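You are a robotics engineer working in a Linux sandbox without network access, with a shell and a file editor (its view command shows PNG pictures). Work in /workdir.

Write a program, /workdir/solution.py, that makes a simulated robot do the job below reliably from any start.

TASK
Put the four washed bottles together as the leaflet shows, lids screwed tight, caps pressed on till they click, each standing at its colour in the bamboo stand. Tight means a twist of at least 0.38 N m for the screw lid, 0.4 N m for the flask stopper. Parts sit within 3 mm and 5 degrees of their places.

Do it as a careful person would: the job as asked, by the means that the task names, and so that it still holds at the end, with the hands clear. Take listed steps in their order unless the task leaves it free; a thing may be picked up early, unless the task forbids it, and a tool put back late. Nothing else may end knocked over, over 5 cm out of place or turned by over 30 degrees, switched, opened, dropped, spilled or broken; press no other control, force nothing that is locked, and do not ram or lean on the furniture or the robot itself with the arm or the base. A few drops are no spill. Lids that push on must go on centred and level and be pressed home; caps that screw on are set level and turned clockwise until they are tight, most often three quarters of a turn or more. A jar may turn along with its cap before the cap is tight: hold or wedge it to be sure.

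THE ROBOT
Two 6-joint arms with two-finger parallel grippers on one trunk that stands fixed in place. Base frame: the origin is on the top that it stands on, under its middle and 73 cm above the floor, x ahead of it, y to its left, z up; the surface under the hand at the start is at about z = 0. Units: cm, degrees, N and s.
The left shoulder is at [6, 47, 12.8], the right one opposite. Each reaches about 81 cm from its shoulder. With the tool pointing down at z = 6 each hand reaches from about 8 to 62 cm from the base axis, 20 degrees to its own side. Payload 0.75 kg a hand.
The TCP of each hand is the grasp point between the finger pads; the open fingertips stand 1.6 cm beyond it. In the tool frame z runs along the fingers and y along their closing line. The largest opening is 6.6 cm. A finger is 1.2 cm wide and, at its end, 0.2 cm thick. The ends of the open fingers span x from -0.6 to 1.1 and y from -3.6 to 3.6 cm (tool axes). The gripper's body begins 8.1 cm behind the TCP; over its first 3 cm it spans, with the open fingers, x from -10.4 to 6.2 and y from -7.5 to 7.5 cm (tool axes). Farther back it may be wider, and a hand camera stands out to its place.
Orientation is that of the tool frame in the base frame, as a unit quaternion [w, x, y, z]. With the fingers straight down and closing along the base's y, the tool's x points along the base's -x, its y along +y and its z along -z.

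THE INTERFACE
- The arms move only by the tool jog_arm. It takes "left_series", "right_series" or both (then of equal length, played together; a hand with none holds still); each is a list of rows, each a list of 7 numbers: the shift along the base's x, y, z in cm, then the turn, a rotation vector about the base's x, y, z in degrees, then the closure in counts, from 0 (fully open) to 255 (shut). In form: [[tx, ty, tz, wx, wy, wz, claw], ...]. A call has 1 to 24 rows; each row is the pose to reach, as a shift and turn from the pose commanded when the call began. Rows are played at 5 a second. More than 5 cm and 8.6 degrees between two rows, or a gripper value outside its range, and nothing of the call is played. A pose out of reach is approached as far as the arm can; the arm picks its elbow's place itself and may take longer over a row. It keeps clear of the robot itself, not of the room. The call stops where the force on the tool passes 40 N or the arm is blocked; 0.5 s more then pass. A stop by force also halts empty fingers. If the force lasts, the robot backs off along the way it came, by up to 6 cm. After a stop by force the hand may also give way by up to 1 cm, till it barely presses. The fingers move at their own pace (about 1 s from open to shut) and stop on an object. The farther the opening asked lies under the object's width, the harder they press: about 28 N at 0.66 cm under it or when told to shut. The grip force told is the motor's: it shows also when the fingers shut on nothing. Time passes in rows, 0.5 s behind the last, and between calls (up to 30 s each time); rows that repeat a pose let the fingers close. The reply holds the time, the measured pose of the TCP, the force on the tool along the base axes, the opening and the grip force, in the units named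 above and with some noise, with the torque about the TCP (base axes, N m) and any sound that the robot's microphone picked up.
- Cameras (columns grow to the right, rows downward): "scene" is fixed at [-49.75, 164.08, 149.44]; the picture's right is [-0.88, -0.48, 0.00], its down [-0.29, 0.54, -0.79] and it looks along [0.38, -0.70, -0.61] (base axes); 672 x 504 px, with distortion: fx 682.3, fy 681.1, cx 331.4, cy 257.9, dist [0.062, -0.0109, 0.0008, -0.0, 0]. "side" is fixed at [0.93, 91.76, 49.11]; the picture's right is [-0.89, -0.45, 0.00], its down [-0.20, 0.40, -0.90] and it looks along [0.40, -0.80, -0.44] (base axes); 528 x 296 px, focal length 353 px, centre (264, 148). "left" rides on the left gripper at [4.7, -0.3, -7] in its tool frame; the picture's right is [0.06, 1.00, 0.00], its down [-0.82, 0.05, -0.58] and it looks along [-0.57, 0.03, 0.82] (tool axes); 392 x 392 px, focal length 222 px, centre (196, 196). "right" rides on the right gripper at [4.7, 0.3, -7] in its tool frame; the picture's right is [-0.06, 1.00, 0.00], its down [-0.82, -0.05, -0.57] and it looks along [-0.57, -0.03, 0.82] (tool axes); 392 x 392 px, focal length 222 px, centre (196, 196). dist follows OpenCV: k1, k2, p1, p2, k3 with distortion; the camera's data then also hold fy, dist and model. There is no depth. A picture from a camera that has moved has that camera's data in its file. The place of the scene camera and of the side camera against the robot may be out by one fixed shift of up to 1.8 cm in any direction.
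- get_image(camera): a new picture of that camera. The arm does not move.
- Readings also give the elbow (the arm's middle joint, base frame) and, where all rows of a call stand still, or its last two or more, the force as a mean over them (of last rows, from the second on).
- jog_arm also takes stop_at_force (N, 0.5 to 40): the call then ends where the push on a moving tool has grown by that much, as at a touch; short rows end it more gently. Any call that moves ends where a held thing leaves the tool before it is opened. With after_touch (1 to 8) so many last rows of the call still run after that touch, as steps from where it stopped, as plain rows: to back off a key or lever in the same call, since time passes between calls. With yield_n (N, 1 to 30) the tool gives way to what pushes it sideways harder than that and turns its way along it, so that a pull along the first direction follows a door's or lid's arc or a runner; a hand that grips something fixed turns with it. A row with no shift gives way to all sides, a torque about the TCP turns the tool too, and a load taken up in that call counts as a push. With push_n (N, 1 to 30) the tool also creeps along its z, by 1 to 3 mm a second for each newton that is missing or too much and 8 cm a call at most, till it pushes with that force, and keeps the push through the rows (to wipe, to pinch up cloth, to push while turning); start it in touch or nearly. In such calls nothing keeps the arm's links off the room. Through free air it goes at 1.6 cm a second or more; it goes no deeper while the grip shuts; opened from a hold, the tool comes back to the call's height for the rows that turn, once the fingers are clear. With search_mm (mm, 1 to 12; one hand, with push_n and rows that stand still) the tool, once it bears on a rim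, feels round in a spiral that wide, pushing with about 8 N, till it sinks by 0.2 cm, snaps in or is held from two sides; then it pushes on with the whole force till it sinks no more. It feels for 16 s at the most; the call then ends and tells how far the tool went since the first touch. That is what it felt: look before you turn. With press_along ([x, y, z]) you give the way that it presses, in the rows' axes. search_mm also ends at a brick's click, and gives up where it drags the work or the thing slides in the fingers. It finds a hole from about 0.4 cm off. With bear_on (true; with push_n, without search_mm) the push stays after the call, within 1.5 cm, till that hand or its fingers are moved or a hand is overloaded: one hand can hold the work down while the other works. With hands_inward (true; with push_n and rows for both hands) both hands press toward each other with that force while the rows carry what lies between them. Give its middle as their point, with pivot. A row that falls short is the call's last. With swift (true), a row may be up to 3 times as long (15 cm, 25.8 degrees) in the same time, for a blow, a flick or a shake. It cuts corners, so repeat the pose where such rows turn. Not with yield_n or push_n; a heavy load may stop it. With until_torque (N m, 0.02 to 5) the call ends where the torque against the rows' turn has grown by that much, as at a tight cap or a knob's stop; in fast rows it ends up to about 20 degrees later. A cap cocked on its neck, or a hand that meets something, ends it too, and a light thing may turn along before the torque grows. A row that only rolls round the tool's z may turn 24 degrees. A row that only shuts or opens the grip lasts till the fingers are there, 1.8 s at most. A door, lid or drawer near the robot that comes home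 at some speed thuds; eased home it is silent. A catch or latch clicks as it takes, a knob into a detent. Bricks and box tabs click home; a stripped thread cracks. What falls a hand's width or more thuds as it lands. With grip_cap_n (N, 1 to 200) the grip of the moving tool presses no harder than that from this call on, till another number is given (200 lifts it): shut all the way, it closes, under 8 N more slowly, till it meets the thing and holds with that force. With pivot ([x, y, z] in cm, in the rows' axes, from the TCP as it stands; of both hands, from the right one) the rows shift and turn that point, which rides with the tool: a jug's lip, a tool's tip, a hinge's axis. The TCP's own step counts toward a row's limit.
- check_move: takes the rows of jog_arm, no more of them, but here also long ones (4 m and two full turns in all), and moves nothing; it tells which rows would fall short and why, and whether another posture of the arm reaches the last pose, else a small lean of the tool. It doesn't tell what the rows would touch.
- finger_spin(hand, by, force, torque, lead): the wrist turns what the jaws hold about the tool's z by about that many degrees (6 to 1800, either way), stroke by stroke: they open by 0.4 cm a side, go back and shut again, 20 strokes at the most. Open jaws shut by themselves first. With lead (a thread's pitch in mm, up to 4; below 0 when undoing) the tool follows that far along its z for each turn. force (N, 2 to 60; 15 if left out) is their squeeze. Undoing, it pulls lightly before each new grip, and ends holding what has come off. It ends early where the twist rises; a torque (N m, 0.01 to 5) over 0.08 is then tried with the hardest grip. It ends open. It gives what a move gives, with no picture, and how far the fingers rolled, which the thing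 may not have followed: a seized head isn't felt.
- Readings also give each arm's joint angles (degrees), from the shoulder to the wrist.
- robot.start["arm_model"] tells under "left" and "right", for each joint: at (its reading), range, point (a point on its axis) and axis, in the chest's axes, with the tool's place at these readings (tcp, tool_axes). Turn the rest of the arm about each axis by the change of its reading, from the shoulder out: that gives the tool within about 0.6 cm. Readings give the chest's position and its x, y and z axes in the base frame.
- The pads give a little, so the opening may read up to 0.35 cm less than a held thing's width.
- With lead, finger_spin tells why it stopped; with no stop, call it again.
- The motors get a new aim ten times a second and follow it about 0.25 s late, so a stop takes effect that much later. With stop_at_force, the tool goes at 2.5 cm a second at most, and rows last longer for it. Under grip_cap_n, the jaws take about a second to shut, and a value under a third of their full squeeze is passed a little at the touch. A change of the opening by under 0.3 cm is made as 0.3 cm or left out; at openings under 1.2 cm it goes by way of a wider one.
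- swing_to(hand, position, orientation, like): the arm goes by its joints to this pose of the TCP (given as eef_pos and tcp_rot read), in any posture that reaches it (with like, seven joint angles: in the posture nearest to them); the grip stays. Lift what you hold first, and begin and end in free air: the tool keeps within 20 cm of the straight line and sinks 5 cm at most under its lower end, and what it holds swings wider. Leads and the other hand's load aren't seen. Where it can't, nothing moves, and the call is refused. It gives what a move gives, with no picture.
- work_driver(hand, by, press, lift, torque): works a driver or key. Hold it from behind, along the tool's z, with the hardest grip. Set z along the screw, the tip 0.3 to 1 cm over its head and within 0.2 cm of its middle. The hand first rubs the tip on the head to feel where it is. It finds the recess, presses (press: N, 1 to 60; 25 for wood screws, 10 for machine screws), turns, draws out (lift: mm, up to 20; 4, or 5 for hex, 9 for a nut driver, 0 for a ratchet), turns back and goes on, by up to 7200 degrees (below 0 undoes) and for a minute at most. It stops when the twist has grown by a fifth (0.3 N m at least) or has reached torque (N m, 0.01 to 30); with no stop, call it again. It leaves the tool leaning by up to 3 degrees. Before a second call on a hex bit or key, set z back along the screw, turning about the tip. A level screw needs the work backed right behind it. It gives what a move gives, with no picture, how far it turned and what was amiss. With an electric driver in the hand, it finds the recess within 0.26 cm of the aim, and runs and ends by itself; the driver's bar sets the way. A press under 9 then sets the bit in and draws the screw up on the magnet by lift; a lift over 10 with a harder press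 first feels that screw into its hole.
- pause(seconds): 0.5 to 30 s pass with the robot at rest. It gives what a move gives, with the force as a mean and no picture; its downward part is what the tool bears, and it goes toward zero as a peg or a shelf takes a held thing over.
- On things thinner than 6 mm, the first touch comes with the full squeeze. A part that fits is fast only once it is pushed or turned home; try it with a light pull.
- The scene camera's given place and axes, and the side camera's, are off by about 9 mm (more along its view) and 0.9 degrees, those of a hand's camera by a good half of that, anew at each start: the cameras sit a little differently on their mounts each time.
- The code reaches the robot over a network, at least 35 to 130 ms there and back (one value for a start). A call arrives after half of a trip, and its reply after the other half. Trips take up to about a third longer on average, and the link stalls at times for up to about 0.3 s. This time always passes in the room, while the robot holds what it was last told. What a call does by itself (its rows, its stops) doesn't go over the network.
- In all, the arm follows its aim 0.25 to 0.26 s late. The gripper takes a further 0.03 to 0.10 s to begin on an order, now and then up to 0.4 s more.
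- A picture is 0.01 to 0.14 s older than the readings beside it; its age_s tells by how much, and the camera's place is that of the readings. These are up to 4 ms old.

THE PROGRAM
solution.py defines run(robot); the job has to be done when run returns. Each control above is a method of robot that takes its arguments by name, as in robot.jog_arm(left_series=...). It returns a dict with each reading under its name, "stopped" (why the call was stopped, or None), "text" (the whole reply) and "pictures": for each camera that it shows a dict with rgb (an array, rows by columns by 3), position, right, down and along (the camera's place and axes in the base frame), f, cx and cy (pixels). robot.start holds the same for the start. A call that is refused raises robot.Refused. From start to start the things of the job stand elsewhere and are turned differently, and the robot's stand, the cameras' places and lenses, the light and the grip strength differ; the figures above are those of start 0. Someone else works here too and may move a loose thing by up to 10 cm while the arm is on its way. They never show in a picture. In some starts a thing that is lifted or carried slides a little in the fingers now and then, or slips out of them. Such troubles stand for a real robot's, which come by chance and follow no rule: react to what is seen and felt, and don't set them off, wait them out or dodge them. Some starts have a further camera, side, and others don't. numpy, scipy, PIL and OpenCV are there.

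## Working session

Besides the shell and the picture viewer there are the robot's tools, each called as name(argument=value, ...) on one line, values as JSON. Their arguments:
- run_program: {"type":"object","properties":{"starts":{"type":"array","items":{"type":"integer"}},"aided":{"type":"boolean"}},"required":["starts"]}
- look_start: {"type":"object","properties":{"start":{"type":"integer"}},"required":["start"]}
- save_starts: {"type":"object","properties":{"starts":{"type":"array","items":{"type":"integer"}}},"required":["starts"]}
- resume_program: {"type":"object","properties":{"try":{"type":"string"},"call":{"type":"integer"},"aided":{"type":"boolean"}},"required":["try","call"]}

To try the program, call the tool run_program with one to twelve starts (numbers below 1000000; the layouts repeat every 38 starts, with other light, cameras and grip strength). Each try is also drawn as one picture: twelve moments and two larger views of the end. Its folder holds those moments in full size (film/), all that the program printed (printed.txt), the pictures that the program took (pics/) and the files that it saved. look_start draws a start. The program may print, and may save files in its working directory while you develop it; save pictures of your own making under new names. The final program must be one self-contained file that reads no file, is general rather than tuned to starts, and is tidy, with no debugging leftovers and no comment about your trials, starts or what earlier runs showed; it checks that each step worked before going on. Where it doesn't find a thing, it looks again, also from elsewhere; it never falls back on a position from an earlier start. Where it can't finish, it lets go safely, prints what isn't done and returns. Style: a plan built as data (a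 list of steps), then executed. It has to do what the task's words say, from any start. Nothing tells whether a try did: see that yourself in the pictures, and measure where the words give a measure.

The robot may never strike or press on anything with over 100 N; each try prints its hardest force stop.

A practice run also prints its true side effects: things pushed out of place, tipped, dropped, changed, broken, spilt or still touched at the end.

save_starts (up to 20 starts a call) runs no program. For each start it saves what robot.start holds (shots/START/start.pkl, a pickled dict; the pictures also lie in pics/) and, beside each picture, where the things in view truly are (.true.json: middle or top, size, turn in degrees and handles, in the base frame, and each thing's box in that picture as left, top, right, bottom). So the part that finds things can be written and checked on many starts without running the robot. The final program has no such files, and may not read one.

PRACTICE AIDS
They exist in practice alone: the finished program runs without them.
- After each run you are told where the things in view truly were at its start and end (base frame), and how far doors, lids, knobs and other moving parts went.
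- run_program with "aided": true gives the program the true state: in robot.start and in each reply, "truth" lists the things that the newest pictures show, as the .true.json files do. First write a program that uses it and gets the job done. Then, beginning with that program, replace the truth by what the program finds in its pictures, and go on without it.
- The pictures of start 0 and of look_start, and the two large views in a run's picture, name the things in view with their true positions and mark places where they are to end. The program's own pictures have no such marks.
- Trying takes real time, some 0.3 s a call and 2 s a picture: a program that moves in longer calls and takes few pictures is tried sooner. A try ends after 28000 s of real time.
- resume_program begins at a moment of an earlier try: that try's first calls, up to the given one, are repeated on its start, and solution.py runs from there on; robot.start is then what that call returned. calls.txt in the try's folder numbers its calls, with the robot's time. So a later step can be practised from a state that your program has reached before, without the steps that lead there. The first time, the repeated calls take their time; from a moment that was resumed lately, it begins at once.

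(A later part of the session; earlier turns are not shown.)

```bash
cd /workdir; cat src/40_arm.py src/50_plan.py
```

```text
# --------------------------------------------------------------------------- driving an arm

class Arm:
    """One arm: its readings, and moves that allow for the friction in its soft joints."""

    def __init__(self, robot, side):
        self.robot, self.side, self.model = robot, side, Model(side)
        self.claw, self.held, self.heard = 0, None, set()
        self.read(robot.start)
        self.lag, self.lag_known = self.band(self.q, 0), False

    def read(self, reply):
        """Takes the readings of a reply; the joints are sharpened by the finer reading of the TCP."""
        def value(name):
            return np.array(reply[f"{self.side}_{name}"], float)

        told, rot = np.delete(value("joint angles"), 2), value("tcp_rot")
        weight = 1 / np.repeat([0.015, 0.08], 3)
        tcp, axes, slope = slopes(lambda q: forward(self.side, q), told)
        miss = difference(value("eef_pos"), Rotation.from_quat(np.roll(rot, -1)).as_matrix(), tcp, axes) * weight
        slope = slope * weight[:, None]
        self.q = told + np.linalg.solve(slope.T @ slope + np.eye(6) / 0.035 ** 2, slope.T @ miss)
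        self.width, self.squeeze = float(value("gripper_width")), float(value("finger_force"))
        self.force, self.torque = value("contact_force"), value("torque")
        self.stopped, self.text = reply.get("stopped"), reply.get("text", "")
        self.heard.update(re.findall("[a-z]+", " ".join(re.findall("heard:(.*)", self.text))))

    def pose(self):
        return self.model.tool(self.q)[:2]

    def point(self, local):
        """Where a point of the tool frame is now."""
        tcp, axes = self.pose()
        return tcp + axes @ local

    def has_lost(self):
        return self.held is not None and self.width < self.held.width - 0.8

    def band(self, q, way):
        """By how much the command must lead each joint that moves this way (-1 to 1)."""
        lever = np.linalg.norm((forward(self.side, q)[3] - SHOULDER[self.side])[:2])
        middle = np.array([0, -0.027 * lever, -0.3, 0, -0.14, 0.05])
        return middle + way * np.array([0.18, 0.4 + 0.015 * lever, 0.45, 0.2, 0.28, 0.2])

    def play(self, path, **options):
        """Sends up to 24 joint vectors as the rows of one call. True if it ran to its end."""
        start, way, last = self.q, np.zeros(6), self.q
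        origin, origin_axes = forward(self.side, start + self.lag)[:2]
        rows, at, at_axes = [], origin, origin_axes
        for q in path:
            way, last = np.clip(way + (q - last) / np.array([.2, .1, .12, .3, .3, .3]), -1, 1), q
            aim = q + self.band(q, way)
            tcp, axes = forward(self.side, aim)[:2]
            step = difference(tcp, axes, at, at_axes)
            pieces = int(max(np.linalg.norm(step[:3]) / 4.9, np.linalg.norm(step[3:]) / 8.4)) + 1
            for part in np.arange(1, pieces + 1) / pieces:
                rows.append(difference(at + step[:3] * part, spin(step[3:] * part) @ at_axes, origin, origin_axes))
            at, at_axes = tcp, axes
        self.jog(rows[:24], **options)
        if self.stopped or options or len(rows) > 24:
            self.forget_lag(start)
        else:
            self.learn_lag(aim - self.q, way, start)
        return not self.stopped

    def jog(self, rows, **options):
        series = [[float(x) for x in row] + [int(self.claw)] for row in rows]
        try:
            self.read(self.robot.jog_arm(**{self.side + "_series": series}, **options))
        except self.robot.Refused as refusal:
            raise Trouble(f"a move of the {self.side} arm was refused: {refusal}") from refusal

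    def forget_lag(self, start):
        self.lag, self.lag_known = self.band(self.q, np.clip((self.q - start) / 0.5, -1, 1) * 0.5), False

    def learn_lag(self, lag, way, start):
        moved = (np.abs(way) > 0.9) & (np.abs(self.q - start) > 0.15)
        far = np.abs(self.q - start).max() > 15 or not self.lag_known
        usual = self.band(self.q, way)
        gain = np.where(moved, 0.8 if far else np.array([.4, .8, .5, .4, .4, .4]), np.array([.3, 0, 0, .3, .3, .3]))
        self.lag = np.clip(lag + gain * (usual - lag), self.band(self.q, -1) - 0.15, self.band(self.q, 1) + 0.15)
        self.lag_known = True

    def follow(self, corners, pace=3.4):
        """Goes by straight lines in joint space through these corners, easing in and out."""
        knots = np.vstack([self.q, *corners])
        dense = np.vstack([np.linspace(a, b, 25)[:-1] for a, b in zip(knots, knots[1:])] + [knots[-1]])
        tcp, axes = forward(self.side, dense)[:2]
        turned = np.linalg.norm(spin_of(axes[1:] @ np.swapaxes(axes[:-1], 1, 2)), axis=1)
        cost = np.max([np.linalg.norm(np.diff(tcp, axis=0), axis=1) / pace, turned / (2.1 * pace),
                       np.abs(np.diff(dense, axis=0)).max(1) / (2.6 * pace)], axis=0)
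        along = np.r_[0, np.cumsum(cost)]
        ease = min(1.5, along[-1])
        count = int(math.ceil(along[-1] + ease + 1e-6))
        speed = np.minimum(np.minimum(np.arange(1, count + 1), np.arange(count, 0, -1)) / 2.5, 1)
        marks = np.cumsum(speed) / speed.sum() * along[-1]
        path = np.stack([np.interp(marks, along, dense[:, j]) for j in range(6)], 1)
        return all(self.play(piece) for piece in np.array_split(path, math.ceil(count / 21)))

    def reach(self, point, goal, axes, pace=2.5):
        """Takes a point of the tool frame along a straight line to goal."""
        tcp, now = self.pose()
        at, q, corners = tcp + now @ point, self.q, []
        turn = spin_of(axes @ now.T)
        count = int(max(np.linalg.norm(goal - at) / 3, np.linalg.norm(turn) / 15)) + 1
        for part in np.arange(1, count + 1) / count:
            q = self.model.refine(q, point, at + (goal - at) * part, spin(turn * part) @ now)
            corners.append(q)
        return self.follow(corners, pace)

    def settle(self, point, goal, axes, within=0.08, height=0.15, tries=7):
        """Corrects until a point of the tool frame is at goal; the last bit is left to the wrist."""
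        for _ in range(tries):
            tcp, now = self.pose()
            miss = difference(goal, axes, tcp + now @ point, now)
            side, level = np.linalg.norm(miss[:2]), np.linalg.norm(miss[3:5])
            if side < within and abs(miss[2]) < height and level < 1.0:
                return True
            if side < 0.25 and abs(miss[2]) < height and level < 0.7:
                def pose_of(q):
                    at, tool = self.model.tool(q)[:2]
                    return at + tool @ point, tool

                slope = slopes(pose_of, self.q)[2][:2, 3:5]
                q = self.q.copy()
                q[3:5] += np.linalg.solve(slope.T @ slope + 0.002 * np.eye(2), slope.T @ miss[:2])
            else:
                q = self.model.refine(self.q, point, goal, axes)
            if not self.play([q]):
                break
        return False

    def set_width(self, width, **options):
        self.claw = int(round(255 * (1 - np.clip(width, 0, OPEN) / OPEN)))
        self.jog([np.zeros(6)], **options)
# --------------------------------------------------------------------------- keeping clear of things

# Balls (x, y, z, radius) in the tool frame that cover one finger, measured from its pad, and the gripper's body.
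FINGER = np.array([[.22, .1, 1.2, .55], [.1, .45, .2, .9], [0, .9, -1.5, 1.5], [-.2, 1.4, -4, 2.3], [0, 1.5, -6.6, 2.6]])
BODY = np.array([[0, -5.4, -9.8, 2.6], [0, -2, -9.8, 2.8], [0, 2, -9.8, 2.8], [0, 5.4, -9.8, 2.6], [4.2, 0, -8.9, 2.5],
                 [4, 0, -12, 2.7], [0, 0, -13.5, 4], [0, 0, -17.5, 4.2], [0, 0, -21, 4.6], [-4.5, 0, -12.5, 3],
                 [-8, -2, -12.5, 3], [-8, 2, -12.5, 3], [-8, -2, -15.5, 3], [-8, 2, -15.5, 3]])
# Upright cylinders (x, y, radius, height) of the robot itself: the camera post and the arms' feet.
TRUNK = [(-1, -1.5, 6.5, 70)] + [(6, y, r, h) for y in (-47, 47) for r, h in ((10, 2.5), (6, 16))]
# The robot keeps this box round its gripper's body out of these cylinders round its shoulders.
CASE = np.array([(x, y, -9.5) for x in (6.2, -2, -10.4) for y in (-7.5, -3.75, 0, 3.75, 7.5)])
GUARDS = [(6, y, 8, 20) for y in (-47, 47)]
LEVER = np.array([0.8, 0.8, 0.6, 0.3, 0.35, 0.15])  # about how far the hand moves with a degree of each joint


@dataclass
class Hold:
    """A thing in the fingers and its pose in the tool frame."""
    thing: Thing
    at: np.ndarray
    axes: np.ndarray
    width: float
    share: float = 0.85  # of its outline that was found in the last picture

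    @classmethod
    def of(cls, thing, tcp, tool, *rest):
        return cls(thing, (thing.at - tcp) @ tool, tool.T @ thing.axes, *rest)

    def upright(self, tool, axis=UP):
        """The tool axes nearest to these with which the thing is upright, or points along another axis."""
        return spin(np.degrees(np.cross(tool @ self.axes[:, 2], axis))) @ tool

    def carry(self, tcp, tool):
        self.thing.at, self.thing.axes = tcp + tool @ self.at, tool @ self.axes

    def balls(self):
        shape = self.thing.shape
        points = np.vstack([ring(max(shape.radius_at(z) - 0.3, 0), z, 7)[0]
                            for z in np.linspace(0.35, shape.height - 0.35, int(shape.height / 3) + 2)])
        return np.c_[points @ self.axes.T + self.at, np.full(len(points), 0.35)]


def outside(*gaps):
    """Distance from a convex body, given how far a point lies beyond each of its faces."""
    gaps = np.stack(np.broadcast_arrays(*gaps))
    return np.linalg.norm(np.maximum(gaps, 0), axis=0) + np.minimum(gaps.max(0), 0)


def arm_balls(model, q, width, hold=None):
    """Centres (poses x balls x 3) and radii of the balls that cover an arm; the last seven are its links."""
    fingers = [FINGER * [1, way, 1, 1] + [0, way * width / 2, 0, 0] for way in (-1, 1)]
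    balls = np.vstack(fingers + [BODY] + ([hold.balls()] if hold else []))
    tcp, axes, elbow, wrist = model.tool(np.atleast_2d(q))
    links = [wrist + (elbow - wrist) * part for part in (0.2, 0.4, 0.6, 0.8, 1)]
    links += [elbow + (SHOULDER[model.side] - elbow) * part for part in (0.25, 0.5)]
    centres = np.concatenate([balls[:, :3] @ np.swapaxes(axes, 1, 2) + tcp[:, None], np.stack(links, 1)], 1)
    return centres, np.r_[balls[:, 3], np.full(7, 4.5)]


class Room:
    """What stands on the table, and ways for an arm between it all."""

    def __init__(self, arms, things):
        self.arms, self.things = arms, things
        self.leaflet = None  # the middle of its lower edge, and its axes with x pointing behind it
        self.clutter = []  # upright cylinders round whatever else was seen
        self.span = (-57.0, 57.0)
        self.rng = np.random.default_rng(1)

    def standing(self):
        held = [arm.held.thing for arm in self.arms if arm.held]
        return [thing for thing in self.things if thing.at is not None and thing not in held]

    def add_clutter(self, cloud):
        """Marks groups of spots above the table that belong to nothing known."""
        cloud = cloud[(cloud[:, 2] > 1.5) & (cloud[:, 2] < 18) & (cloud[:, 0] > 45) & (cloud[:, 0] < 78) & (np.abs(cloud[:, 1]) < 75)]
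        cloud = cloud[np.abs((cloud - self.leaflet[0]) @ self.leaflet[1][:, 1]) > 21]
        cloud = cloud[self.distance(cloud) > 2.5] if len(cloud) else cloud
        cloud = cloud[(np.linalg.norm(cloud[:, None] - cloud, axis=-1) < 3).sum(1) > 5]
        for x, y, z in cloud[np.argsort(-cloud[:, 2])]:
            if self.from_posts(np.array([x, y, z]), self.clutter) > 0:
                self.clutter.append((x, y, 1.5, z + 1))

    def behind_leaflet(self, points):
        if self.leaflet is None:
            return np.full(points.shape[:-1], 99.0)
        depth, along, height = np.moveaxis((points - self.leaflet[0]) @ self.leaflet[1], -1, 0)
        return outside(np.abs(along) - 21.5, np.maximum(height * 0.5 - depth * 0.866, height - 27), depth - 24)

    def bodies(self, ignore=()):
        """Sets of points whose hulls cover all that is known to be in the way of a look at the table."""
        bodies = [hull_points(thing) for thing in self.things if thing.at is not None and thing not in ignore]
        bodies += [post_points(*post) for post in TRUNK]
        if self.leaflet is not None:
            side = [(-0.8, 0), (15, 27.5), (24, 0)]
            bodies.append([(x, y, z) for x, z in side for y in (-22, 22)] @ self.leaflet[1].T + self.leaflet[0])
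        return bodies

    def free_places(self, middle, reach, spacing, ignore=()):
        """A grid of the places on the table, round middle, where a thing could stand."""
        steps = np.arange(-reach, reach + 0.01, spacing)
        places = np.stack(np.meshgrid(middle[0] + steps, middle[1] + steps, [0.0]), -1).reshape(-1, 3)
        away = np.min([np.linalg.norm(places[:, :2] - shoulder[:2], axis=1) for shoulder in SHOULDER.values()], 0)
        places = places[(places[:, 0] > -4) & (places[:, 0] < 77) & (np.abs(places[:, 1]) < 85) & (away < 76)]
        return places[np.minimum(self.distance(places + UP, ignore), self.from_posts(places + UP, TRUNK)) > 1]

    def distance(self, points, ignore=()):
        """From points to the nearest thing on the table."""
        nearest = self.behind_leaflet(points)
        low, high = points.reshape(-1, 3).min(0) - 6, points.reshape(-1, 3).max(0) + 6
        for thing in self.standing():
            shape = thing.shape
            if thing in ignore or np.linalg.norm(np.clip(thing.at, low, high) - thing.at) > shape.radius + shape.height:
                continue
            x, y, z = np.moveaxis(thing.to_own(points), -1, 0)
            level = np.abs(z - shape.height / 2) - shape.height / 2
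            if isinstance(shape, StandShape):
                nearest = np.minimum(nearest, outside(np.abs(x) - shape.HALF[0], np.abs(y) - shape.HALF[1], level))
            else:
                nearest = np.minimum(nearest, outside(np.hypot(x, y) - shape.radius, level))
        return np.minimum(nearest, self.from_posts(points, self.clutter))

    @staticmethod
    def from_posts(points, posts):
        if not len(posts):
            return np.full(points.shape[:-1], 99.0)
        x, y, radius, height = np.transpose(posts)
        points = points[..., None]
        return outside(np.hypot(points[..., 0, :] - x, points[..., 1, :] - y) - radius, points[..., 2, :] - height).min(-1)

    def clearance(self, arm, q, width=None, hold=None, ignore=(), low=False):
        """For each pose, the least gap between the arm (with what it holds) and the room.

        With low, the fingertips and what they hold may come down to the table.
        """
        centres, radii = arm_balls(arm.model, q, arm.width if width is None else width, hold)
        gaps = self.distance(centres, [*ignore, hold.thing] if hold else ignore)
        gaps = np.min([gaps, centres[..., 2] + 1.5 * low * (radii < 1), 81 - centres[..., 0],
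                       centres[..., 1] - self.span[0] + 5, self.span[1] + 5 - centres[..., 1]], 0)
        gaps[:, :-7] = np.minimum(gaps[:, :-7], self.from_posts(centres[:, :-7], TRUNK))
        tcp, axes = arm.model.tool(np.atleast_2d(q))[:2]
        return np.minimum((gaps - radii).min(1), self.from_posts(CASE @ np.swapaxes(axes, 1, 2) + tcp[:, None], GUARDS).min(1))

    def apart(self, arm, q):
        """For each pose, the least gap to the other arm."""
        other = self.arms[1 - self.arms.index(arm)]
        centres, radii = arm_balls(arm.model, q, arm.width, arm.held)
        theirs, sizes = arm_balls(other.model, other.q, other.width, other.held)
        if np.abs(centres[..., 1] - theirs[0, :, 1].mean()).min() > 35:
            return np.full(len(centres), 99.0)
        return (np.linalg.norm(centres[:, :, None] - theirs[0], axis=-1) - radii[:, None] - sizes).min((1, 2)) - 1

    def waypoints(self, arm, start, goal, count):
        """Poses that a way from start to goal may lead through: over its ends, near them, and all over the table."""
        rng, side, ends = self.rng, arm.side, arm.model.tool(np.array([start, goal]))[0]
        kind, end = rng.random(count), rng.integers(2, size=count)
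        blend = np.where(kind < 0.25, end, rng.uniform(-0.4, 1.4, count).clip(0, 1))
        tcp, tools = arm.model.tool(start + (goal - start) * blend[:, None])[:2]
        points = ends[end] + rng.normal(size=(count, 3)) * (rng.uniform(0, 9, count) * (kind > 0.05))[:, None]
        points[:, 2] = ends[end, 2] + 22 * rng.random(count) ** 1.5
        far = kind > 0.5
        points[far] = (ends[0] + (ends[1] - ends[0]) * rng.random((count, 1)) + rng.normal(size=(count, 3)) * 11)[far]
        points[far, 2] = rng.uniform(ends[:, 2].min(), 40, far.sum())
        tools = about(2, heading(side, points) - heading(side, tcp) + far * rng.normal(size=count) * 10) @ tools
        if not arm.held:
            tools[kind > 0.7] = tool_axes(heading(side, points), rng.uniform(0, 40, count))[kind > 0.7]
        elif arm.held.thing.stands():
            tools = arm.held.upright(arm.held.upright(tools))
        q = arm.model.joints(points, tools)
        return q[in_range(q)]

    def route(self, arm, goal, margin, effort):
        """Corners of a way in joint space from where the arm is to goal, or None."""
        start, hold = arm.q, arm.held
        ends, end_axes = arm.model.tool(np.array([start, goal]))[:2]

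        def gaps(q):
            return np.minimum(self.clearance(arm, q, hold=hold), self.apart(arm, q))

        def is_clear(q):
            tcp, axes = arm.model.tool(q)[:2]
            needed = (slack + 0.3 * np.linalg.norm(tcp[:, None] - ends, axis=-1)).min(1).clip(None, margin)
            if hold:
                needed[(axes @ hold.axes)[:, 2, 2] < min(0.975, 1.5 * (end_axes @ hold.axes)[:, 2, 2].min() - 0.51)] = np.inf
            return gaps(q) >= needed

        def passable(pairs):
            lines = [np.linspace(a, b, int(np.linalg.norm((a - b) * LEVER) / 1.6) + 3)[1:-1] for a, b in pairs]
            return np.logical_and.reduceat(is_clear(np.vstack(lines)), np.cumsum([0] + [len(line) for line in lines[:-1]]))

        slack = gaps(np.array([start, goal])) - 0.15
        if passable([(start, goal)])[0]:
            return [goal]
        nodes = self.waypoints(arm, start, goal, effort)
        nodes = np.vstack([start, goal, nodes[is_clear(nodes)]])
        lengths = cdist(nodes * LEVER, nodes * LEVER)
        linked = lengths <= np.sort(lengths, 1)[:, min(16, len(nodes) - 1), None]
        linked[:2] = lengths[:2] <= np.sort(lengths[:2], 1)[:, min(50, len(nodes) - 1), None]
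        graph, passed = csr_matrix(np.triu(linked | linked.T, 1) * (lengths + 1) ** 1.2), set()
        for _ in range(effort // 5):
            before = dijkstra(graph, directed=False, indices=0, return_predecessors=True)[1]
            if before[1] < 0:
                return None
            way = [1]
            while way[0]:
                way.insert(0, before[way[0]])
            links = [link for link in map(tuple, np.sort(np.c_[way[:-1], way[1:]], 1)) if link not in passed]
            for link, good in zip(links, passable(nodes[np.array(links)]) if links else ()):
                if good:
                    passed.add(link)
                else:
                    graph[link] = np.inf
            if passed.issuperset(links):
                corners = []
                while len(way) > 1:
                    way = way[1 + np.flatnonzero(passable([(nodes[way[0]], nodes[k]) for k in way[1:]]) | np.eye(len(way) - 1, dtype=bool)[0])[-1]:]
                    corners.append(nodes[way[0]])
                return corners
        return None
```

```bash
cd /workdir; cat src/60_eyes.py src/70_hands.py
```

```text
# --------------------------------------------------------------------------- looking round

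# Hand poses as (heading inwards, distance from the shoulder, height, tilt) from which the table is searched.
PARKED = (0, 18, 33, 0)
FIRST_LOOKS = [(-14, 19, 33, -3), (18, 19, 33, -3), (50, 19, 33, -3), (85, 22, 33, -3), (62, 40, 32, 5), (32, 40, 32, 5),
               (0, 40, 32, 5)]
MORE_LOOKS = [(-10, 30, 30, 0), (14, 47, 31, 10), (16, 30, 27, -8), (46, 30, 27, -8), (75, 32, 27, -5), (78, 46, 29, 8),
              (105, 24, 33, -3), (68, 16, 30, -8), (-12, 15, 32, -10)]
# Tool tilt, turn and roll for the looks at the stand that calibrate the wrist.
STAND_LOOKS = [(15, 0, 0), (10, 0, 45), (25, -35, 0), (38, -12, -15), (25, 25, 30)]
# How far a thing may have sunk (cm) and swung (degrees) in the fingers.
SLIDES = [(0, 0), (0.3, 0), (0.6, 0), (1.0, 0), (0, 6), (0, -6), (0.3, 12), (0.3, -12)]
FOUND = 0.27  # the least fit with which a part counts as found
SCREWED = ("yellow lid", "blue lid", "green lid", "stopper")


class Workplace:
    """The two arms and the table as far as it is known, with safe moves and ways to look at things."""

    def __init__(self, robot):
        self.robot = robot
        self.arms = [Arm(robot, side) for side in SIDES]
        self.stand = Thing("stand", "wood", StandShape())
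        self.parts = {name: Thing(name, colour, shape) for name, (colour, shape) in PARTS.items()}
        self.room = Room(self.arms, [self.stand, *self.parts.values()])
        self.rng = np.random.default_rng(0)
        self.stand_shots = []

    def note(self, *words):
        """For what is worth knowing about a step."""

    @staticmethod
    def polar(arm, inward, distance, height, tilt):
        yaw = SIDES[arm.side] * inward
        return arm.model.joints(SHOULDER[arm.side] * [1, 1, 0] + about(2, yaw) @ [distance, 0, height], tool_axes(yaw, tilt))

    @staticmethod
    def aimed(arm, target, yaw, tilt, roll, height):
        """Joints from which the camera has target well in view, or None."""
        for more in range(0, 40, 5):
            axes = tool_axes(yaw, tilt + more, roll)
            ray, lens = axes @ about(1, -13) @ UP, axes @ arm.model.lens
            q = arm.model.joints(target + ray * (height + lens[2] - target[2]) / ray[2] - lens, axes)
            if in_range(q) and q[2] > 35:
                return q
        return None

    def check(self, arm):
        if arm.has_lost():
            raise Trouble(f"the {arm.held.thing.name} slipped out of the fingers")
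        if arm.stopped:
            raise Trouble(f"the {arm.side} arm was stopped: {arm.stopped}")

    def go(self, arm, q):
        """Takes an arm round everything to these joint readings, with the other one out of its way."""
        for other in self.arms:
            if other is not arm and np.abs(other.q - self.polar(other, *PARKED)).max() > 5:
                self.travel(other, self.polar(other, *PARKED))
        self.travel(arm, q)

    def travel(self, arm, q):
        for margin, effort in ((1.8, 600), (1.8, 1500), (1.2, 1500), (0.8, 2000)):
            corners = self.room.route(arm, q, margin, effort)
            if corners:
                arm.follow(corners, 3.4 if margin > 1.5 else 2.0)
                return self.check(arm)
        raise Trouble(f"no free way for the {arm.side} arm")

    def look(self, arm):
        shot = Shot(arm, self.robot.get_image(camera=arm.side)["pictures"][arm.side])
        if arm.held:
            arm.held.carry(*arm.model.tool(shot.q)[:2])
        return shot

    def tour(self, arm, poses):
        """Pictures from these poses, all of them high above the table."""
        shots = []
        for q in poses:
            if q is not None and in_range(q):
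                arm.follow([q])
                self.check(arm)
                shots.append(self.look(arm))
        return shots

    def survey(self):
        """Calibrates both arms on the stand, then finds the leaflet and all the parts."""
        for arm in self.arms:
            offset = arm.pose()[0] - SHOULDER[arm.side]
            inward = SIDES[arm.side] * heading(arm.side, arm.pose()[0])
            arm.follow([self.polar(arm, inward, min(math.hypot(*offset[:2]), 30), 33, 0), self.polar(arm, *PARKED)])
        shots = [shot for arm in self.arms for shot in self.calibrate(arm)]
        cloud = point_cloud(shots)
        self.room.leaflet = find_leaflet(cloud, self.stand, self.rng)
        if self.room.leaflet is None:
            self.room.leaflet = self.stand.at + [9, 0, 0], np.eye(3)
        self.search(shots, self.room.free_places([36, 0], 85, 1.0))
        adjust(shots, self.room.standing(), (4, 2.5, 1.5))
        self.search(shots, self.room.free_places([36, 0], 85, 1.0))
        self.search_table(MORE_LOOKS)
        self.room.add_clutter(cloud)

    def calibrate(self, arm):
        shots, fitted, sign = self.tour(arm, [self.polar(arm, *pose) for pose in FIRST_LOOKS]), [], SIDES[arm.side]
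        fit_mount(shots[:6])

        def learn(pictures):
            for shot in pictures:
                shot.eye, shot.axes = arm.model.camera(shot.q)
                if spot_stand(shot, self.stand, 3 if len(fitted) < 2 else 1.5, self.rng):
                    fitted.append(shot)
                    fit_arms(self.stand_shots + fitted, self.stand)

        learn(sorted(shots, key=lambda shot: -(shot.tint("wood") * shot.free).sum())[:3])
        if not fitted:
            shots += self.tour(arm, [self.polar(arm, *pose) for pose in MORE_LOOKS[2:6]])
            learn(shots[-4:])
        if self.stand.at is None:
            raise Trouble("the stand was not found")
        middle = self.stand.top() - [0, 3 * sign, 0]
        nearer = self.tour(arm, [self.aimed(arm, middle, heading(arm.side, middle) + sign * turn, tilt, sign * roll, 29)
                                 for tilt, turn, roll in STAND_LOOKS])
        arm.follow([self.polar(arm, *PARKED)])
        learn(nearer)
        self.stand_shots += [shot for shot in fitted if shot.stray < 8]
        adjust(self.stand_shots, [self.stand], (2, 1.5))
        for shot in shots + nearer:
            if shot not in self.stand_shots:
                shot.eye, shot.axes = arm.model.camera(shot.q)
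        return shots + nearer

    def missing(self):
        return [part for part in self.parts.values() if part.at is None]

    def search(self, shots, places, fallen=False):
        """Looks in these pictures for the parts whose place is not known, the larger ones first.

        With fallen, they may also lie on their sides.
        """
        waiting = self.missing()
        bodies = self.room.bodies() if waiting else []
        views = [(shot, unexplained(shot, bodies)) for shot in shots if waiting]
        while waiting:
            part, others = waiting[0], self.room.standing()
            found, quality = best_place(views, part, places, others)
            for rival in waiting[1:] if quality > FOUND else ():
                if rival.colour == part.colour:
                    there, fits = best_place(views, rival, places[np.linalg.norm(places - found.at, axis=1) < 2.5], others)
                    if fits > quality + 0.03:
                        part, found, quality = rival, there, fits
            if fallen:
                there, fits = best_place(views, part, places, others, fallen)
                if fits > max(quality + 0.1, FOUND + 0.05):
                    found, quality = there, fits
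            self.note("search", part.name, found and found.at, found and found.axes[:, 2], quality)
            waiting.remove(part)
            if quality > FOUND:
                part.at, part.axes = found.at, found.axes
                views = [(shot, mask & unexplained(shot, [hull_points(part)])) for shot, mask in views]
                places = places[np.linalg.norm(places - part.at, axis=1) > part.shape.radius + 1.5]
                self.room.span = min(self.room.span[0], part.at[1] - 6), max(self.room.span[1], part.at[1] + 6)

    def search_table(self, poses, fallen=False):
        for arm in self.arms:
            if self.missing():
                self.go(arm, self.polar(arm, *PARKED))
                shots = self.tour(arm, [self.polar(arm, *pose) for pose in poses])
                self.search(shots, self.room.free_places([36, 0], 85, 1.0), fallen)

    def looks_at(self, target):
        """Yields pictures of a place, one after the other, from several sides and with either arm."""
        for arm in sorted(self.arms, key=lambda arm: np.linalg.norm(target - SHOULDER[arm.side])):
            for turn in (0, 35, -35):
                q = self.aimed(arm, target, heading(arm.side, target) + turn, 0, 0, 27)
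                if q is not None and self.room.clearance(arm, q)[0] > 1.5:
                    self.go(arm, q)
                    yield self.look(arm)

    def find_again(self, part, everywhere=True):
        """Searches for a part that is not where it was: round that place first, then all over the table."""
        near, shots = None if part.at is None else part.middle() * [1, 1, 0], []
        part.at = part.base = None
        for shot in () if near is None else self.looks_at(near + 3 * UP):
            shots.append(shot)
            self.search(shots, self.room.free_places(near, 20, 0.7), fallen=True)
            if part.at is not None:
                return
        for poses in (FIRST_LOOKS, MORE_LOOKS) if everywhere else ():
            self.search_table(poses, fallen=True)

    def rack(self):
        """The stand and all that is in it."""
        return [self.stand] + [part for part in self.parts.values() if part.base]

    def find_rack(self):
        """Measures the stand anew, also if it has been moved."""
        for shot in self.looks_at(self.stand.top()):
            if self.measure(shot, self.stand, 2.0):
                return
            seen = replace(self.stand, at=None)
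            if spot_stand(shot, seen, 0.5, self.rng):
                step, pivot = difference(seen.at, seen.axes, self.stand.at, self.stand.axes), self.stand.at.copy()
                for member in self.rack():
                    member.shift(step, pivot)
        raise Trouble("the stand is not seen")

    def measure(self, shot, thing, span):
        """Corrects the place of a thing, and of what is joined to it. False if it is not seen there."""
        others = [other for other in self.room.things if other.at is not None and other is not thing]
        probe = replace(thing)
        match = lock(shot, probe, others, span)
        freedom = np.diag([0.3, 0.3, 0.2, 0, 0, 1.0])[[0, 1, 2, 5] if thing is self.stand else [0, 1, 2]]
        if not thing.stands():
            freedom = np.vstack([freedom, thing.swings(2, 2)])
        count, share, _ = fit([shot], probe, others, freedom, probe.middle(), (3, 2, 1.5))
        self.note("measure", thing.name, probe.at - thing.at, match, count, share, shot, probe)
        if match < 0.22 or count < 12 or share < 0.35:
            return False
        step, pivot = difference(probe.at, probe.axes, thing.at, thing.axes), thing.at.copy()
        for member in self.rack() if thing in self.rack() else [thing]:
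            member.shift(step * [1, 1, member is thing or thing.name not in SCREWED, 1, 1, 1], pivot)
        return True

    def measure_held(self, arm, shot):
        """Corrects how the held thing sits in the fingers, also where it has slid or swung."""
        thing, (tcp, tool) = arm.held.thing, arm.model.tool(shot.q)[:2]
        across, pivot = unit(np.cross(tool[:, 1], UP)), tcp + tool @ TIP
        freedom = np.array([[*across * 0.25, 0, 0, 0], [*tool[:, 1] * 0.08, 0, 0, 0], [0, 0, 0.25, 0, 0, 0],
                            [0, 0, 0, *tool[:, 1] * 2.5], [0, 0, 0, *across * 0.7]])
        best = replace(thing)
        share = fit([shot], best, [], freedom * 0.3, pivot, (2, 1.5))[1]
        needed = share + 0.07
        for sunk, swung in SLIDES if share < 0.88 * arm.held.share else ():
            probe = replace(thing)
            probe.shift(np.r_[-sunk * UP, swung * tool[:, 1]], pivot)
            lock(shot, probe, [], 0.3)
            found = fit([shot], probe, [], freedom, pivot, (4, 3, 2, 1.5))[1]
            if found > needed:
                best, share, needed = probe, found, found + 0.01
        self.note("held", thing.name, (best.at - thing.at) @ tool, spin_of(best.axes @ thing.axes.T) @ tool, share, shot, best)
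        if share > 0.35:
            thing.at, thing.axes = best.at, best.axes
            arm.held = Hold.of(thing, tcp, tool, arm.held.width, share)
# --------------------------------------------------------------------------- taking and carrying

TILTS = np.array([-24, -12, 0, 8, 16, 24, 32, 40, 47])
TURNS = np.array([0, 15, -15, 30, -30, 45, -45, 60, -60, 75, -75, 90, -90, 120, -120])
WAISTS = (0.58, 0.74, 0.42)  # where along its length a part that lies is gripped
HOVER = 5.0
DOWN = [0.0, 0.0, -1.0]


def grip_point(shape, tilt):
    """Where the point between the pads lies in a thing that is taken with this tilt."""
    return np.multiply.outer(shape.grip + 0.3 * np.cos(np.radians(tilt)) + 0.5 * np.abs(np.sin(np.radians(tilt))), UP)


def opening(width):
    return min(OPEN, width + 2.2)


def way_out(axes):
    """The direction in which open fingers leave a thing: between straight up and back along the tool."""
    return unit(UP - axes[..., 2])


class Carrier(Workplace):
    """Takes parts from the table, and passes them from one arm to the other by a free spot."""

    def __init__(self, robot):
        super().__init__(robot)
        self.failed_grips = []  # the arm, the part as it stood and the tool axes of each
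        self.last_grip = None

    def pose_costs(self, arm, tips, axes, width, rise, ignore, hold=None):
        """How awkward each of these tool poses is, with the way out of it and a rise from it; infinite if it is not free."""
        tcp = tips - axes @ TIP
        lifts = [0 * axes[:, 2], HOVER / 2 * way_out(axes), HOVER * way_out(axes), rise * UP]
        q = np.array([arm.model.joints(tcp + lift, axes) for lift in lifts])
        good = in_range(q).all(0) & (np.abs(q - q[0]).max((0, 2)) < 60) & (q[..., 2] > 30).all(0)
        costs = np.full(len(axes), np.inf)
        if good.any():
            q = q[:, good]
            gap = self.room.clearance(arm, q.reshape(-1, 6), opening(width), hold, ignore, low=True).reshape(4, -1).min(0)
            costs[good] = (np.abs(q[0, :, 3]) / 40 + np.maximum(55 - q[..., 2].min(0), 0) / 7
                           + np.maximum(20 - np.abs(q[..., 4]).min(0), 0) / 10
                           + np.maximum(2 - gap, 0) ** 2 + np.where(gap < 0.2, np.inf, 0))
        for tried_by, part, tried in self.failed_grips:
            near = (tried_by is arm) & (np.linalg.norm(tips - part.middle(), axis=-1) < 3 + part.shape.height / 2)
            costs += 8 * near * (np.linalg.norm(spin_of(axes @ tried.T), axis=1) < 20)
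        return costs

    def grips(self, arm, part, foot, rise, ignore=()):
        """For each tilt, the cost and the axes of the best tool pose for a part that stands at foot."""
        tilt, turn = (grid.ravel() for grid in np.meshgrid(TILTS, TURNS, indexing="ij"))
        axes = tool_axes(heading(arm.side, foot) + turn, tilt)
        costs = self.pose_costs(arm, foot + grip_point(part.shape, tilt), axes, part.shape.width, rise, [part, *ignore])
        costs += np.abs(tilt - 8) / 14 + np.abs(turn) / 70
        best = costs.reshape(len(TILTS), -1).argmin(1) + np.arange(len(TILTS)) * len(TURNS)
        return costs[best], axes[best]

    def carry_plan(self, part, foot, rise, ignore):
        """How to get a part to foot: an arm, its axes at the part and at the end, and a spot if it ends only halfway."""
        takes = [self.grips(arm, part, part.at, 3) for arm in self.arms]
        leaves = [self.grips(arm, part, foot, rise, ignore) for arm in self.arms]
        costs = np.array([take[0] + leave[0] for take, leave in zip(takes, leaves)])
        k, tilt = np.unravel_index(costs.argmin(), costs.shape)
        best = costs.min(), self.arms[k], takes[k][1][tilt], leaves[k][1][tilt], None
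        for cost, spot in self.spots(part, self.arms, 52) if best[0] > 9 else ():
            between = [self.grips(arm, part, spot, 3) for arm in self.arms]
            costs = np.array([take[0] + stop[0] for take, stop in zip(takes, between)])
            cost += 3 + costs.min() + min((stop[0] + leave[0]).min() for stop, leave in zip(between, leaves))
            if cost < best[0]:
                k, tilt = np.unravel_index(costs.argmin(), costs.shape)
                best = cost, self.arms[k], takes[k][1][tilt], between[k][1][tilt], spot
        self.note("plan", part.name, best[0], best[1].side, lean(best[2]), best[4])
        if best[0] == np.inf:
            raise Trouble(f"the {part.name} cannot be reached")
        return best[1:]

    def spots(self, part, arms, reach):
        """Free spots on the table, with a cost, about within reach of these arms, where a part may be set down."""
        shoulders = np.array([SHOULDER[arm.side][:2] for arm in arms])
        places = self.room.free_places([24, shoulders[:, 1].mean() / 2], 26, 1.0, [part])
        places = places[(places[:, 1] > self.room.span[0] + 6) & (places[:, 1] < self.room.span[1] - 6)]
        away = cdist(places[:, :2], shoulders).max(1)
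        room = np.minimum(self.room.distance(places + UP, [part]), self.room.from_posts(places, TRUNK) - 2) - part.shape.radius
        costs = np.maximum(4.5 - room, 0) ** 2 / 2 + (np.maximum(away - reach, 0) + np.maximum(30 - away, 0)) / 6
        costs[room < 1.3] = np.inf
        spots = []
        while len(spots) < 7 and costs.min() < np.inf:
            spots.append((costs.min(), places[costs.argmin()]))
            costs[np.linalg.norm(places - spots[-1][1], axis=1) < 4.5] = np.inf
        return spots

    def righting_plan(self, part):
        """How to stand up a part that lies: an arm, a point on its axis, the tool axes there, and both at a free spot.

        Where no grip allows that, the part is laid down at the spot, within easier reach.
        """
        best, turns = (np.inf,), np.arange(0, 360, 20)
        lengthwise = math.degrees(math.atan2(part.axes[1, 2], part.axes[0, 2]))
        axes = tool_axes(lengthwise + np.array([[0], [180]]), np.arange(-60, 61, 12)).reshape(-1, 3, 3)
        postures = [(0, replace(part, at=np.zeros(3), axes=about(2, turn))) for turn in turns]
        postures += [(15, part.laid(turn)) for turn in turns]
        for arm in self.arms:
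            rests = [(cost + extra, replace(posture, at=posture.at + spot))
                     for cost, spot in self.spots(part, [arm], 42) for extra, posture in postures]
            for share in WAISTS if rests else ():
                inside = share * part.shape.height * UP
                tip, width = part.to_world(inside), part.shape.width_at(inside[2])
                takes = self.pose_costs(arm, tip, axes, width, 3, [part]) + 6 * (1 + axes[:, 2, 2]) + 6 * abs(share - WAISTS[0])
                for k in np.flatnonzero(takes < best[0]):
                    hold = Hold.of(part, tip - axes[k] @ TIP, axes[k], width)
                    ends = np.array([rest.axes for _, rest in rests]) @ hold.axes.T
                    costs = self.pose_costs(arm, np.array([rest.to_world(inside) for _, rest in rests]), ends, width, 3, [], hold)
                    costs += takes[k] + 6 * (1 + ends[:, 2, 2]) + [cost for cost, _ in rests]
                    if costs.min() < best[0]:
                        best = costs.min(), arm, inside, axes[k], rests[costs.argmin()][1], ends[costs.argmin()]
        if best[0] == np.inf:
            raise Trouble(f"the {part.name} lies where it cannot be taken")
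        self.note("righting", part.name, best[0], best[1].side, best[2], best[3][:, 2], best[4].at, best[4].axes[:, 2], best[5][:, 2])
        return best[1:]

    def joints_for(self, arm, point, goal, axes):
        return arm.model.refine(arm.model.joints(goal - axes @ point, axes), point, goal, axes)

    def take(self, arm, part, inside, axes):
        """Grips a part on the table at a point of its axis, and lifts it. False if it was not where it was thought to be."""
        width, out = part.shape.width_at(inside[2]), way_out(axes)
        self.last_grip = arm, replace(part), axes
        self.get_clear(arm)
        if abs(arm.width - opening(width)) > 0.3:
            arm.set_width(opening(width))
        self.go(arm, self.joints_for(arm, TIP, part.to_world(inside) + HOVER * out, axes))
        if not self.measure(self.look(arm), part, 1.4):
            self.find_again(part)
            return False
        before = part.to_world(inside) + (min(part.shape.height - inside[2] + 0.9, 3) if part.stands() else 3.5) * out
        arm.reach(TIP, before, axes)
        arm.settle(TIP, before, axes, 0.2, 0.4, 3)
        arm.reach(TIP, part.to_world(inside), axes, 1.2)
        for _ in range(3):
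            self.check(arm)
            arm.settle(TIP, part.to_world(inside), axes, 0.12, 0.12, 4)
            if not self.measure(self.look(arm), part, 0.5) and part.stands():
                self.withdraw(arm)
                self.find_again(part)
                return False
            miss = np.abs(part.to_world(inside) - arm.point(TIP)).max()
            if miss < 0.17:
                break
        if miss > 0.35:
            self.failed_grips.append(self.last_grip)
            self.withdraw(arm)
            return False
        arm.set_width(0)
        self.note("gripped", part.name, arm.width, width, (part.to_world(inside) - arm.point(TIP)) @ axes)
        if abs(arm.width - width + 0.1) > 0.7:
            self.failed_grips.append(self.last_grip)
            raise Trouble(f"the fingers missed the {part.name}")
        arm.held = Hold.of(part, *arm.pose(), width)
        arm.held.at[1] -= (arm.held.at + arm.held.axes @ inside)[1]
        arm.reach(TIP, arm.point(TIP) + 3 * UP, axes, 1.5)
        self.check(arm)
        self.measure_held(arm, self.look(arm))
        return True

    def withdraw(self, arm, distance=HOVER):
        tcp, tool = arm.pose()
        arm.reach(TIP, tcp + tool @ TIP + distance * way_out(tool), tool, 1.5)

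    def get_clear(self, arm):
        """Backs a hand off whatever it is close to; what it holds goes straight up."""
        for _ in range(6):
            if self.room.clearance(arm, arm.q, hold=arm.held)[0] > 0.6:
                break
            tcp, tool = arm.pose()
            arm.reach(TIP, tcp + tool @ TIP + 2 * (UP if arm.held else way_out(tool)), tool, 1.2)

    def free_hand(self, arm):
        """Gets a hand empty and clear of everything; a part that it still holds goes back to where it was taken."""
        if arm.has_lost():
            arm.held.carry(*arm.pose())
            arm.held = None
            self.withdraw(arm)
        elif arm.held:
            self.failed_grips.append(self.last_grip)
            self.get_clear(arm)
            self.set_down(arm, *self.last_grip[1:])
        elif arm.claw == 255 and arm.width > 1:
            arm.set_width(OPEN)
            self.withdraw(arm)
        self.get_clear(arm)
        if arm.claw:
            arm.set_width(OPEN)

    def let_go(self, arm):
        """Opens the fingers and backs them off the part."""
        tcp, tool = arm.pose()
        arm.held.carry(tcp, tool)
        arm.set_width(opening(arm.held.width))
        arm.held = None
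        clear = tcp + tool @ TIP + HOVER * way_out(tool)
        arm.reach(TIP, clear, tool, 1.5)
        arm.settle(TIP, clear, tool, 0.8, 0.6, 3)

    def press(self, arm, force, rows=2, q=None):
        arm.play([arm.q if q is None else q] * rows, push_n=force, press_along=DOWN)
        self.check(arm)
        if arm.held:
            arm.held.carry(*arm.pose())

    def set_down(self, arm, rest, axes):
        """Puts the held part on the table, in the place and posture of rest."""
        part, axis = arm.held.thing, rest.axes[:, 2]
        self.go(arm, self.joints_for(arm, arm.held.at, rest.at + 3 * UP, arm.held.upright(axes, axis)))
        self.measure_held(arm, self.look(arm))
        arm.reach(arm.held.at, rest.at + 0.3 * UP, arm.held.upright(axes, axis), 1.2)
        self.press(arm, 2)
        self.note("set down", part.name, part.at, lean(part.axes))
        self.let_go(arm)
        part.at, part.axes = np.r_[part.at[:2], rest.at[2]], rest.axes
        found = self.measure(self.look(arm), part, 1.0)
        self.get_clear(arm)
        if not found:
            self.find_again(part)

    def fetch(self, part, foot, rise, ignore):
        """Gets a part into the hand that can put it at foot. Returns that arm and its axes there."""
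        for _ in range(8):
            if part.at is None:
                raise Trouble(f"the {part.name} was not found")
            if part.stands():
                arm, taking, leaving, spot = self.carry_plan(part, foot, rise, ignore)
                inside, rest = grip_point(part.shape, lean(taking)), None if spot is None else replace(part, at=spot)
            else:
                arm, inside, taking, rest, leaving = self.righting_plan(part)
            if self.take(arm, part, inside, taking):
                if rest is None:
                    return arm, leaving
                self.set_down(arm, rest, leaving)
        raise Trouble(f"the {part.name} could not be taken")
```

```bash
cd /workdir; ls runs/035 | head -30; d=$(ls -d runs/035/*62*); echo $d; ls $d | head -20; grep -n "== state 14" $d/notes.txt; awk '/== state 14/,/TROUBLE/' $d/notes.txt | cut -c1-200 | tail -45
```

```text
dev
pics
runs
shots
solution.py
src
start0
viewls: cannot access 'runs/035': No such file or directory
ls: cannot access 'runs/035/*62*': No such file or directory
grep: /notes.txt: No such file or directory
awk: fatal: cannot open file `/notes.txt' for reading: No such file or directory
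```

```bash
cd /workdir; cat dev/wrap.py; cat dev/verdict.py
```

```text
# ---- development wrapper
import sys, pickle as _pk, time as _time, os as _os, traceback as _tb


TRU = False


class Rec:
    def __init__(s, robot, n=0):
        s._r = robot; s.start = robot.start; s.Refused = robot.Refused; s.n = n; s.t = robot.start.get('t', 0); s.truth = None; s.last = robot.start; s.f = open('log.txt', 'w')
    def __getattr__(s, name):
        def call(**k):
            r = getattr(s._r, name)(**k); s.n += 1
            if 'truth' in r:
                s.truth = r['truth']
                if name == 'get_image':
                    with open('truth.txt', 'a') as f: f.write(repr((s.n, [(t['name'], t.get('centre'), t.get('size'), t.get('tilt'), t.get('yaw')) for t in s.truth])) + '\n')
            if 't' in r:
                s.t = r['t']; s.last = r; h = 'right' if 'right_series' in k else 'left'
                extra = [l for l in r['text'].split('\n') if not re.match(r'(t:|left|right|chest|truth)', l) and l.strip()]
                s.f.write(f"{s.n} t{s.t} {name} {h} rows {len(k.get(h + '_series', []))} { {a: b for a, b in k.items() if 'series' not in a} } p {r[h + '_eef_pos']} F {r[h + '_contact_force']} T {r[h + '_torque']} w {r[h + '_gripper_width']} {r['stopped']} {' '.join(extra)[:300]}\n"); s.f.flush()
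                if r['stopped'] or 'heard' in r['text']: print('   !', s.n, str(r['stopped'])[:70], '' if r['stopped'] else ' '.join(extra)[:160], file=_out)
            return r
        return call


def _fmt(w):
    if isinstance(w, np.ndarray): return '[' + ' '.join(f'{x:.2f}' for x in w) + ']'
    if isinstance(w, (float, np.floating)): return f'{w:.2f}'
    return str(w)


def _match(job, probe):
    c = probe.to_world([0, 0, probe.shape.height / 2])
    L = [t for t in job.robot.truth or [] if 'centre' in t and abs(t['size'][2] - probe.shape.height) < .25 and (probe.name == 'stand' or abs(t['size'][0] - 2 * probe.shape.radius) < .25) and np.linalg.norm(t['centre'] - c) < 4]
    return (min(L, key=lambda t: np.linalg.norm(t['centre'] - c)) if L else None), c


def _true(job, probe):
    t, c = _match(job, probe)
    return f"| true {_fmt(t['centre'] - c)} tilt {t['tilt']} yaw {t['yaw']}" if t else ''


def _note(self, *words):
    if words[0] == 'TROUBLE' and not isinstance(words[1], Trouble): print(_tb.format_exc()[-500:])
    if words[0] == 'T': return tru(self, *words[1:]) if TRU else None
    if len(words) > 2 and isinstance(words[-2], Shot):
        shot, probe = words[-2:]; words = words[:-2]
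        im = cv2.resize((255 * np.clip(shot.image[..., ::-1] * .75, 0, 1) ** .8).astype(np.uint8), None, fx=1.5, fy=1.5, interpolation=cv2.INTER_CUBIC)
        others = [] if words[0] == 'held' else [t for t in self.room.things if t.at is not None and t.name != probe.name]
        for u in shot.pixels(visible_outline(shot, probe, others)[0]): cv2.circle(im, tuple(((u + .5) * 1.5).astype(int)), 1, (255, 0, 255), -1)
        _os.makedirs('dbg', exist_ok=True); cv2.imwrite(f'dbg/{self.robot.n:04d}_{words[0]}.jpg', im[::-1, ::-1])
        arm = [a for a in self.arms if a.model is shot.model][0]
        _pk.dump(dict(n=self.robot.n, side=arm.side, q=shot.q, width=shot.width, error=arm.model.error, name=probe.name, held=arm.held and (arm.held.thing.name, arm.held.at, arm.held.axes, arm.held.share),
                      things={t.name: (t.at, t.axes, t.base and t.base.name) for t in self.room.things}, truth=self.robot.truth), open(f'dbg/{self.robot.n:04d}_{words[0]}.pkl', 'wb'))
        words += (_true(self, probe),)
    print(f'{self.robot.n:4d} {self.robot.t:6.1f}', *map(_fmt, words), file=_out, flush=True)


Workplace.note = _note


def dump(job, tag):
    S = dict(n=job.robot.n, arms=[(a.model.error, a.claw, a.lag, a.held and (a.held.thing.name, a.held.at, a.held.axes)) for a in job.arms],
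             things={t.name: (t.at, t.axes, t.base and t.base.name) for t in job.room.things}, room=(job.room.leaflet, job.room.clutter, job.room.span), pos=job.robot.last['left_eef_pos'] + job.robot.last['right_eef_pos'], t=job.robot.t)
    _pk.dump(S, open(f'state_{tag}.pkl', 'wb')); print('== state', tag, 'call', job.robot.n, 'cpu', round(_time.process_time()), file=_out, flush=True)


def restore(job, S):
    T = {t.name: t for t in job.room.things}
    for n, (at, axes, base) in S['things'].items(): T[n].at, T[n].axes, T[n].base = at, axes, base and T[base]
    for a, (e, c, lag, held) in zip(job.arms, S['arms']):
        a.model.error, a.claw, a.lag, a.lag_known = e, c, lag, True
        if held: a.held = Hold(T[held[0]], held[1], held[2], T[held[0]].shape.width)
    job.room.leaflet, job.room.clutter, job.room.span = S['room']


def dev_job(robot, state=None):
    global _out
    _out = open('notes.txt', 'w'); cv2.setNumThreads(1)
    if state:
        S = _pk.load(open(state, 'rb')); robot.start = robot.pause(seconds=.5); job = Job(Rec(robot, S['n'] + 1)); restore(job, S); return job
    return Job(Rec(robot))


def tru(job, arm, part):
    job.robot.get_image(camera=arm.side); out = []
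    for p in (part, part.bottle(), job.stand):
        t, c = _match(job, p); out.append(f"{p.name[:6]} {t['centre']} y{t['yaw']:.0f} t{t['tilt']}" if t else '-')
    job.note('  t', ' | '.join(out))


def dev_run(robot, state=None, first=0, last=99):
    job = dev_job(robot, state); tag = 'b' if state else ''
    try:
        if not state: job.survey(); dump(job, '00')
        for i, step in list(enumerate(PLAN))[first:last]:
            job.note('STEP', step.part); job.carry_out(step); dump(job, f'{i + 1:02d}' + tag)
        if last == 99: job.finish(); print('ALL DONE', job.robot.n, round(job.robot.t), 'cpu', round(_time.process_time()))
    except Exception: print(job.robot.n, _tb.format_exc()[-(60 if isinstance(sys.exc_info()[1], Trouble) else 400):]); dump(job, 'x'); [job.robot.get_image(camera=c) for c in ('left', 'right', 'scene')]
import sys,glob,ast,re,numpy as np
EXP={'infuser bottle':(-13.5,8.8),'mixer bottle':(-4.5,8.3),'tea flask':(4.5,9.05),'filter bottle':(13.5,9.3),'filter holder':(13.5,14.9),'tea basket':(4.5,14.9),'fruit basket':(-13.5,13.15),
'carbon filter':(13.5,18.0),'strainer':(-4.5,15.7),'pip sieve':(-13.5,18.35),'lid5.4':(13.5,18.85),'lid5.6':(-13.5,17.85),'lid5.8':(-4.5,16.75),'stopper':(4.5,17.5),'cup':(4.5,17.75),'cap0':(-13.5,19.6),'cap1':(-4.5,18.4),'cap3':(13.5,20.6),'ball':(-4.5,3.0)}
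for run in sorted(glob.glob(f'/workdir/runs/{sys.argv[1]}_start*'),key=lambda p:int(p.split('start')[1])):
    L={}; 
    for l in open(run+'/truth.txt'):
        n,T=ast.literal_eval(l)
        for name,c,s,t,y in T:
            if c is None: continue
            if 'stand' in name: S=(np.array(c),y); S0=L.setdefault('S0',S)
        for name,c,s,t,y in T:
            if c is None or 'stand' in name: continue
            a=np.radians(S[1]); d=np.array(c[:2])-S[0][:2]; p=(d[0]*np.cos(a)+d[1]*np.sin(a),-d[0]*np.sin(a)+d[1]*np.cos(a)-.31,c[2])
            k=name
            if name=='screw lid': k=f'lid{s[0]}'
            if 'ball' in name: k='ball'
            if 'stopper' in name: k='stopper'
            if 'cup' in name: k='cup'
            if name=='spout cap': k=f'cap{round((p[0]+13.5)/9)}' if p[2]>10 and abs(p[1])<1.5 else 'x'
            L[k]=(p,t,n)
    bad=[];worst=0
    for k,(x,z) in EXP.items():
        if k not in L: bad.append(k+':unseen'); continue
        p,t,n=L[k]; e=np.hypot(p[0]-x,p[1])
        if k=='ball': e=max(e-.7,0); t=0; p=(0,0,z if abs(p[2]-z)<.4 else p[2])
        if e>.4 or abs(p[2]-z)>.16 or t>2: bad.append(f'{k}:{e:.2f},{p[2]-z:+.2f},{t}@{n}')
    N=open(run+'/notes.txt').read()
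    st=f"stand {np.linalg.norm(S[0]-S0[0]):.1f}/{S[1]-S0[1]:.0f}"
    tw=[max(map(float,re.findall(r'twist \S+ (\S+)',b))or[0],default=0) for b in re.split('STEP',N) if 'twist' in b]
    print(run.split('start')[1],'OK' if not bad else bad,st,'tw',tw,'rounds',len(re.findall(r'twist 9.60',N)),'snaps',len(re.findall('snap|click',N)),'thuds',len(re.findall('thud',N)),'tips',sum('press' in b and b.count('press')>0 and len(re.findall(r'press \w+ \w+ 8 ',b))>1 for b in re.split('STEP',N)),'searches',len(re.findall('search',N.split('== state 00')[-1])))
```

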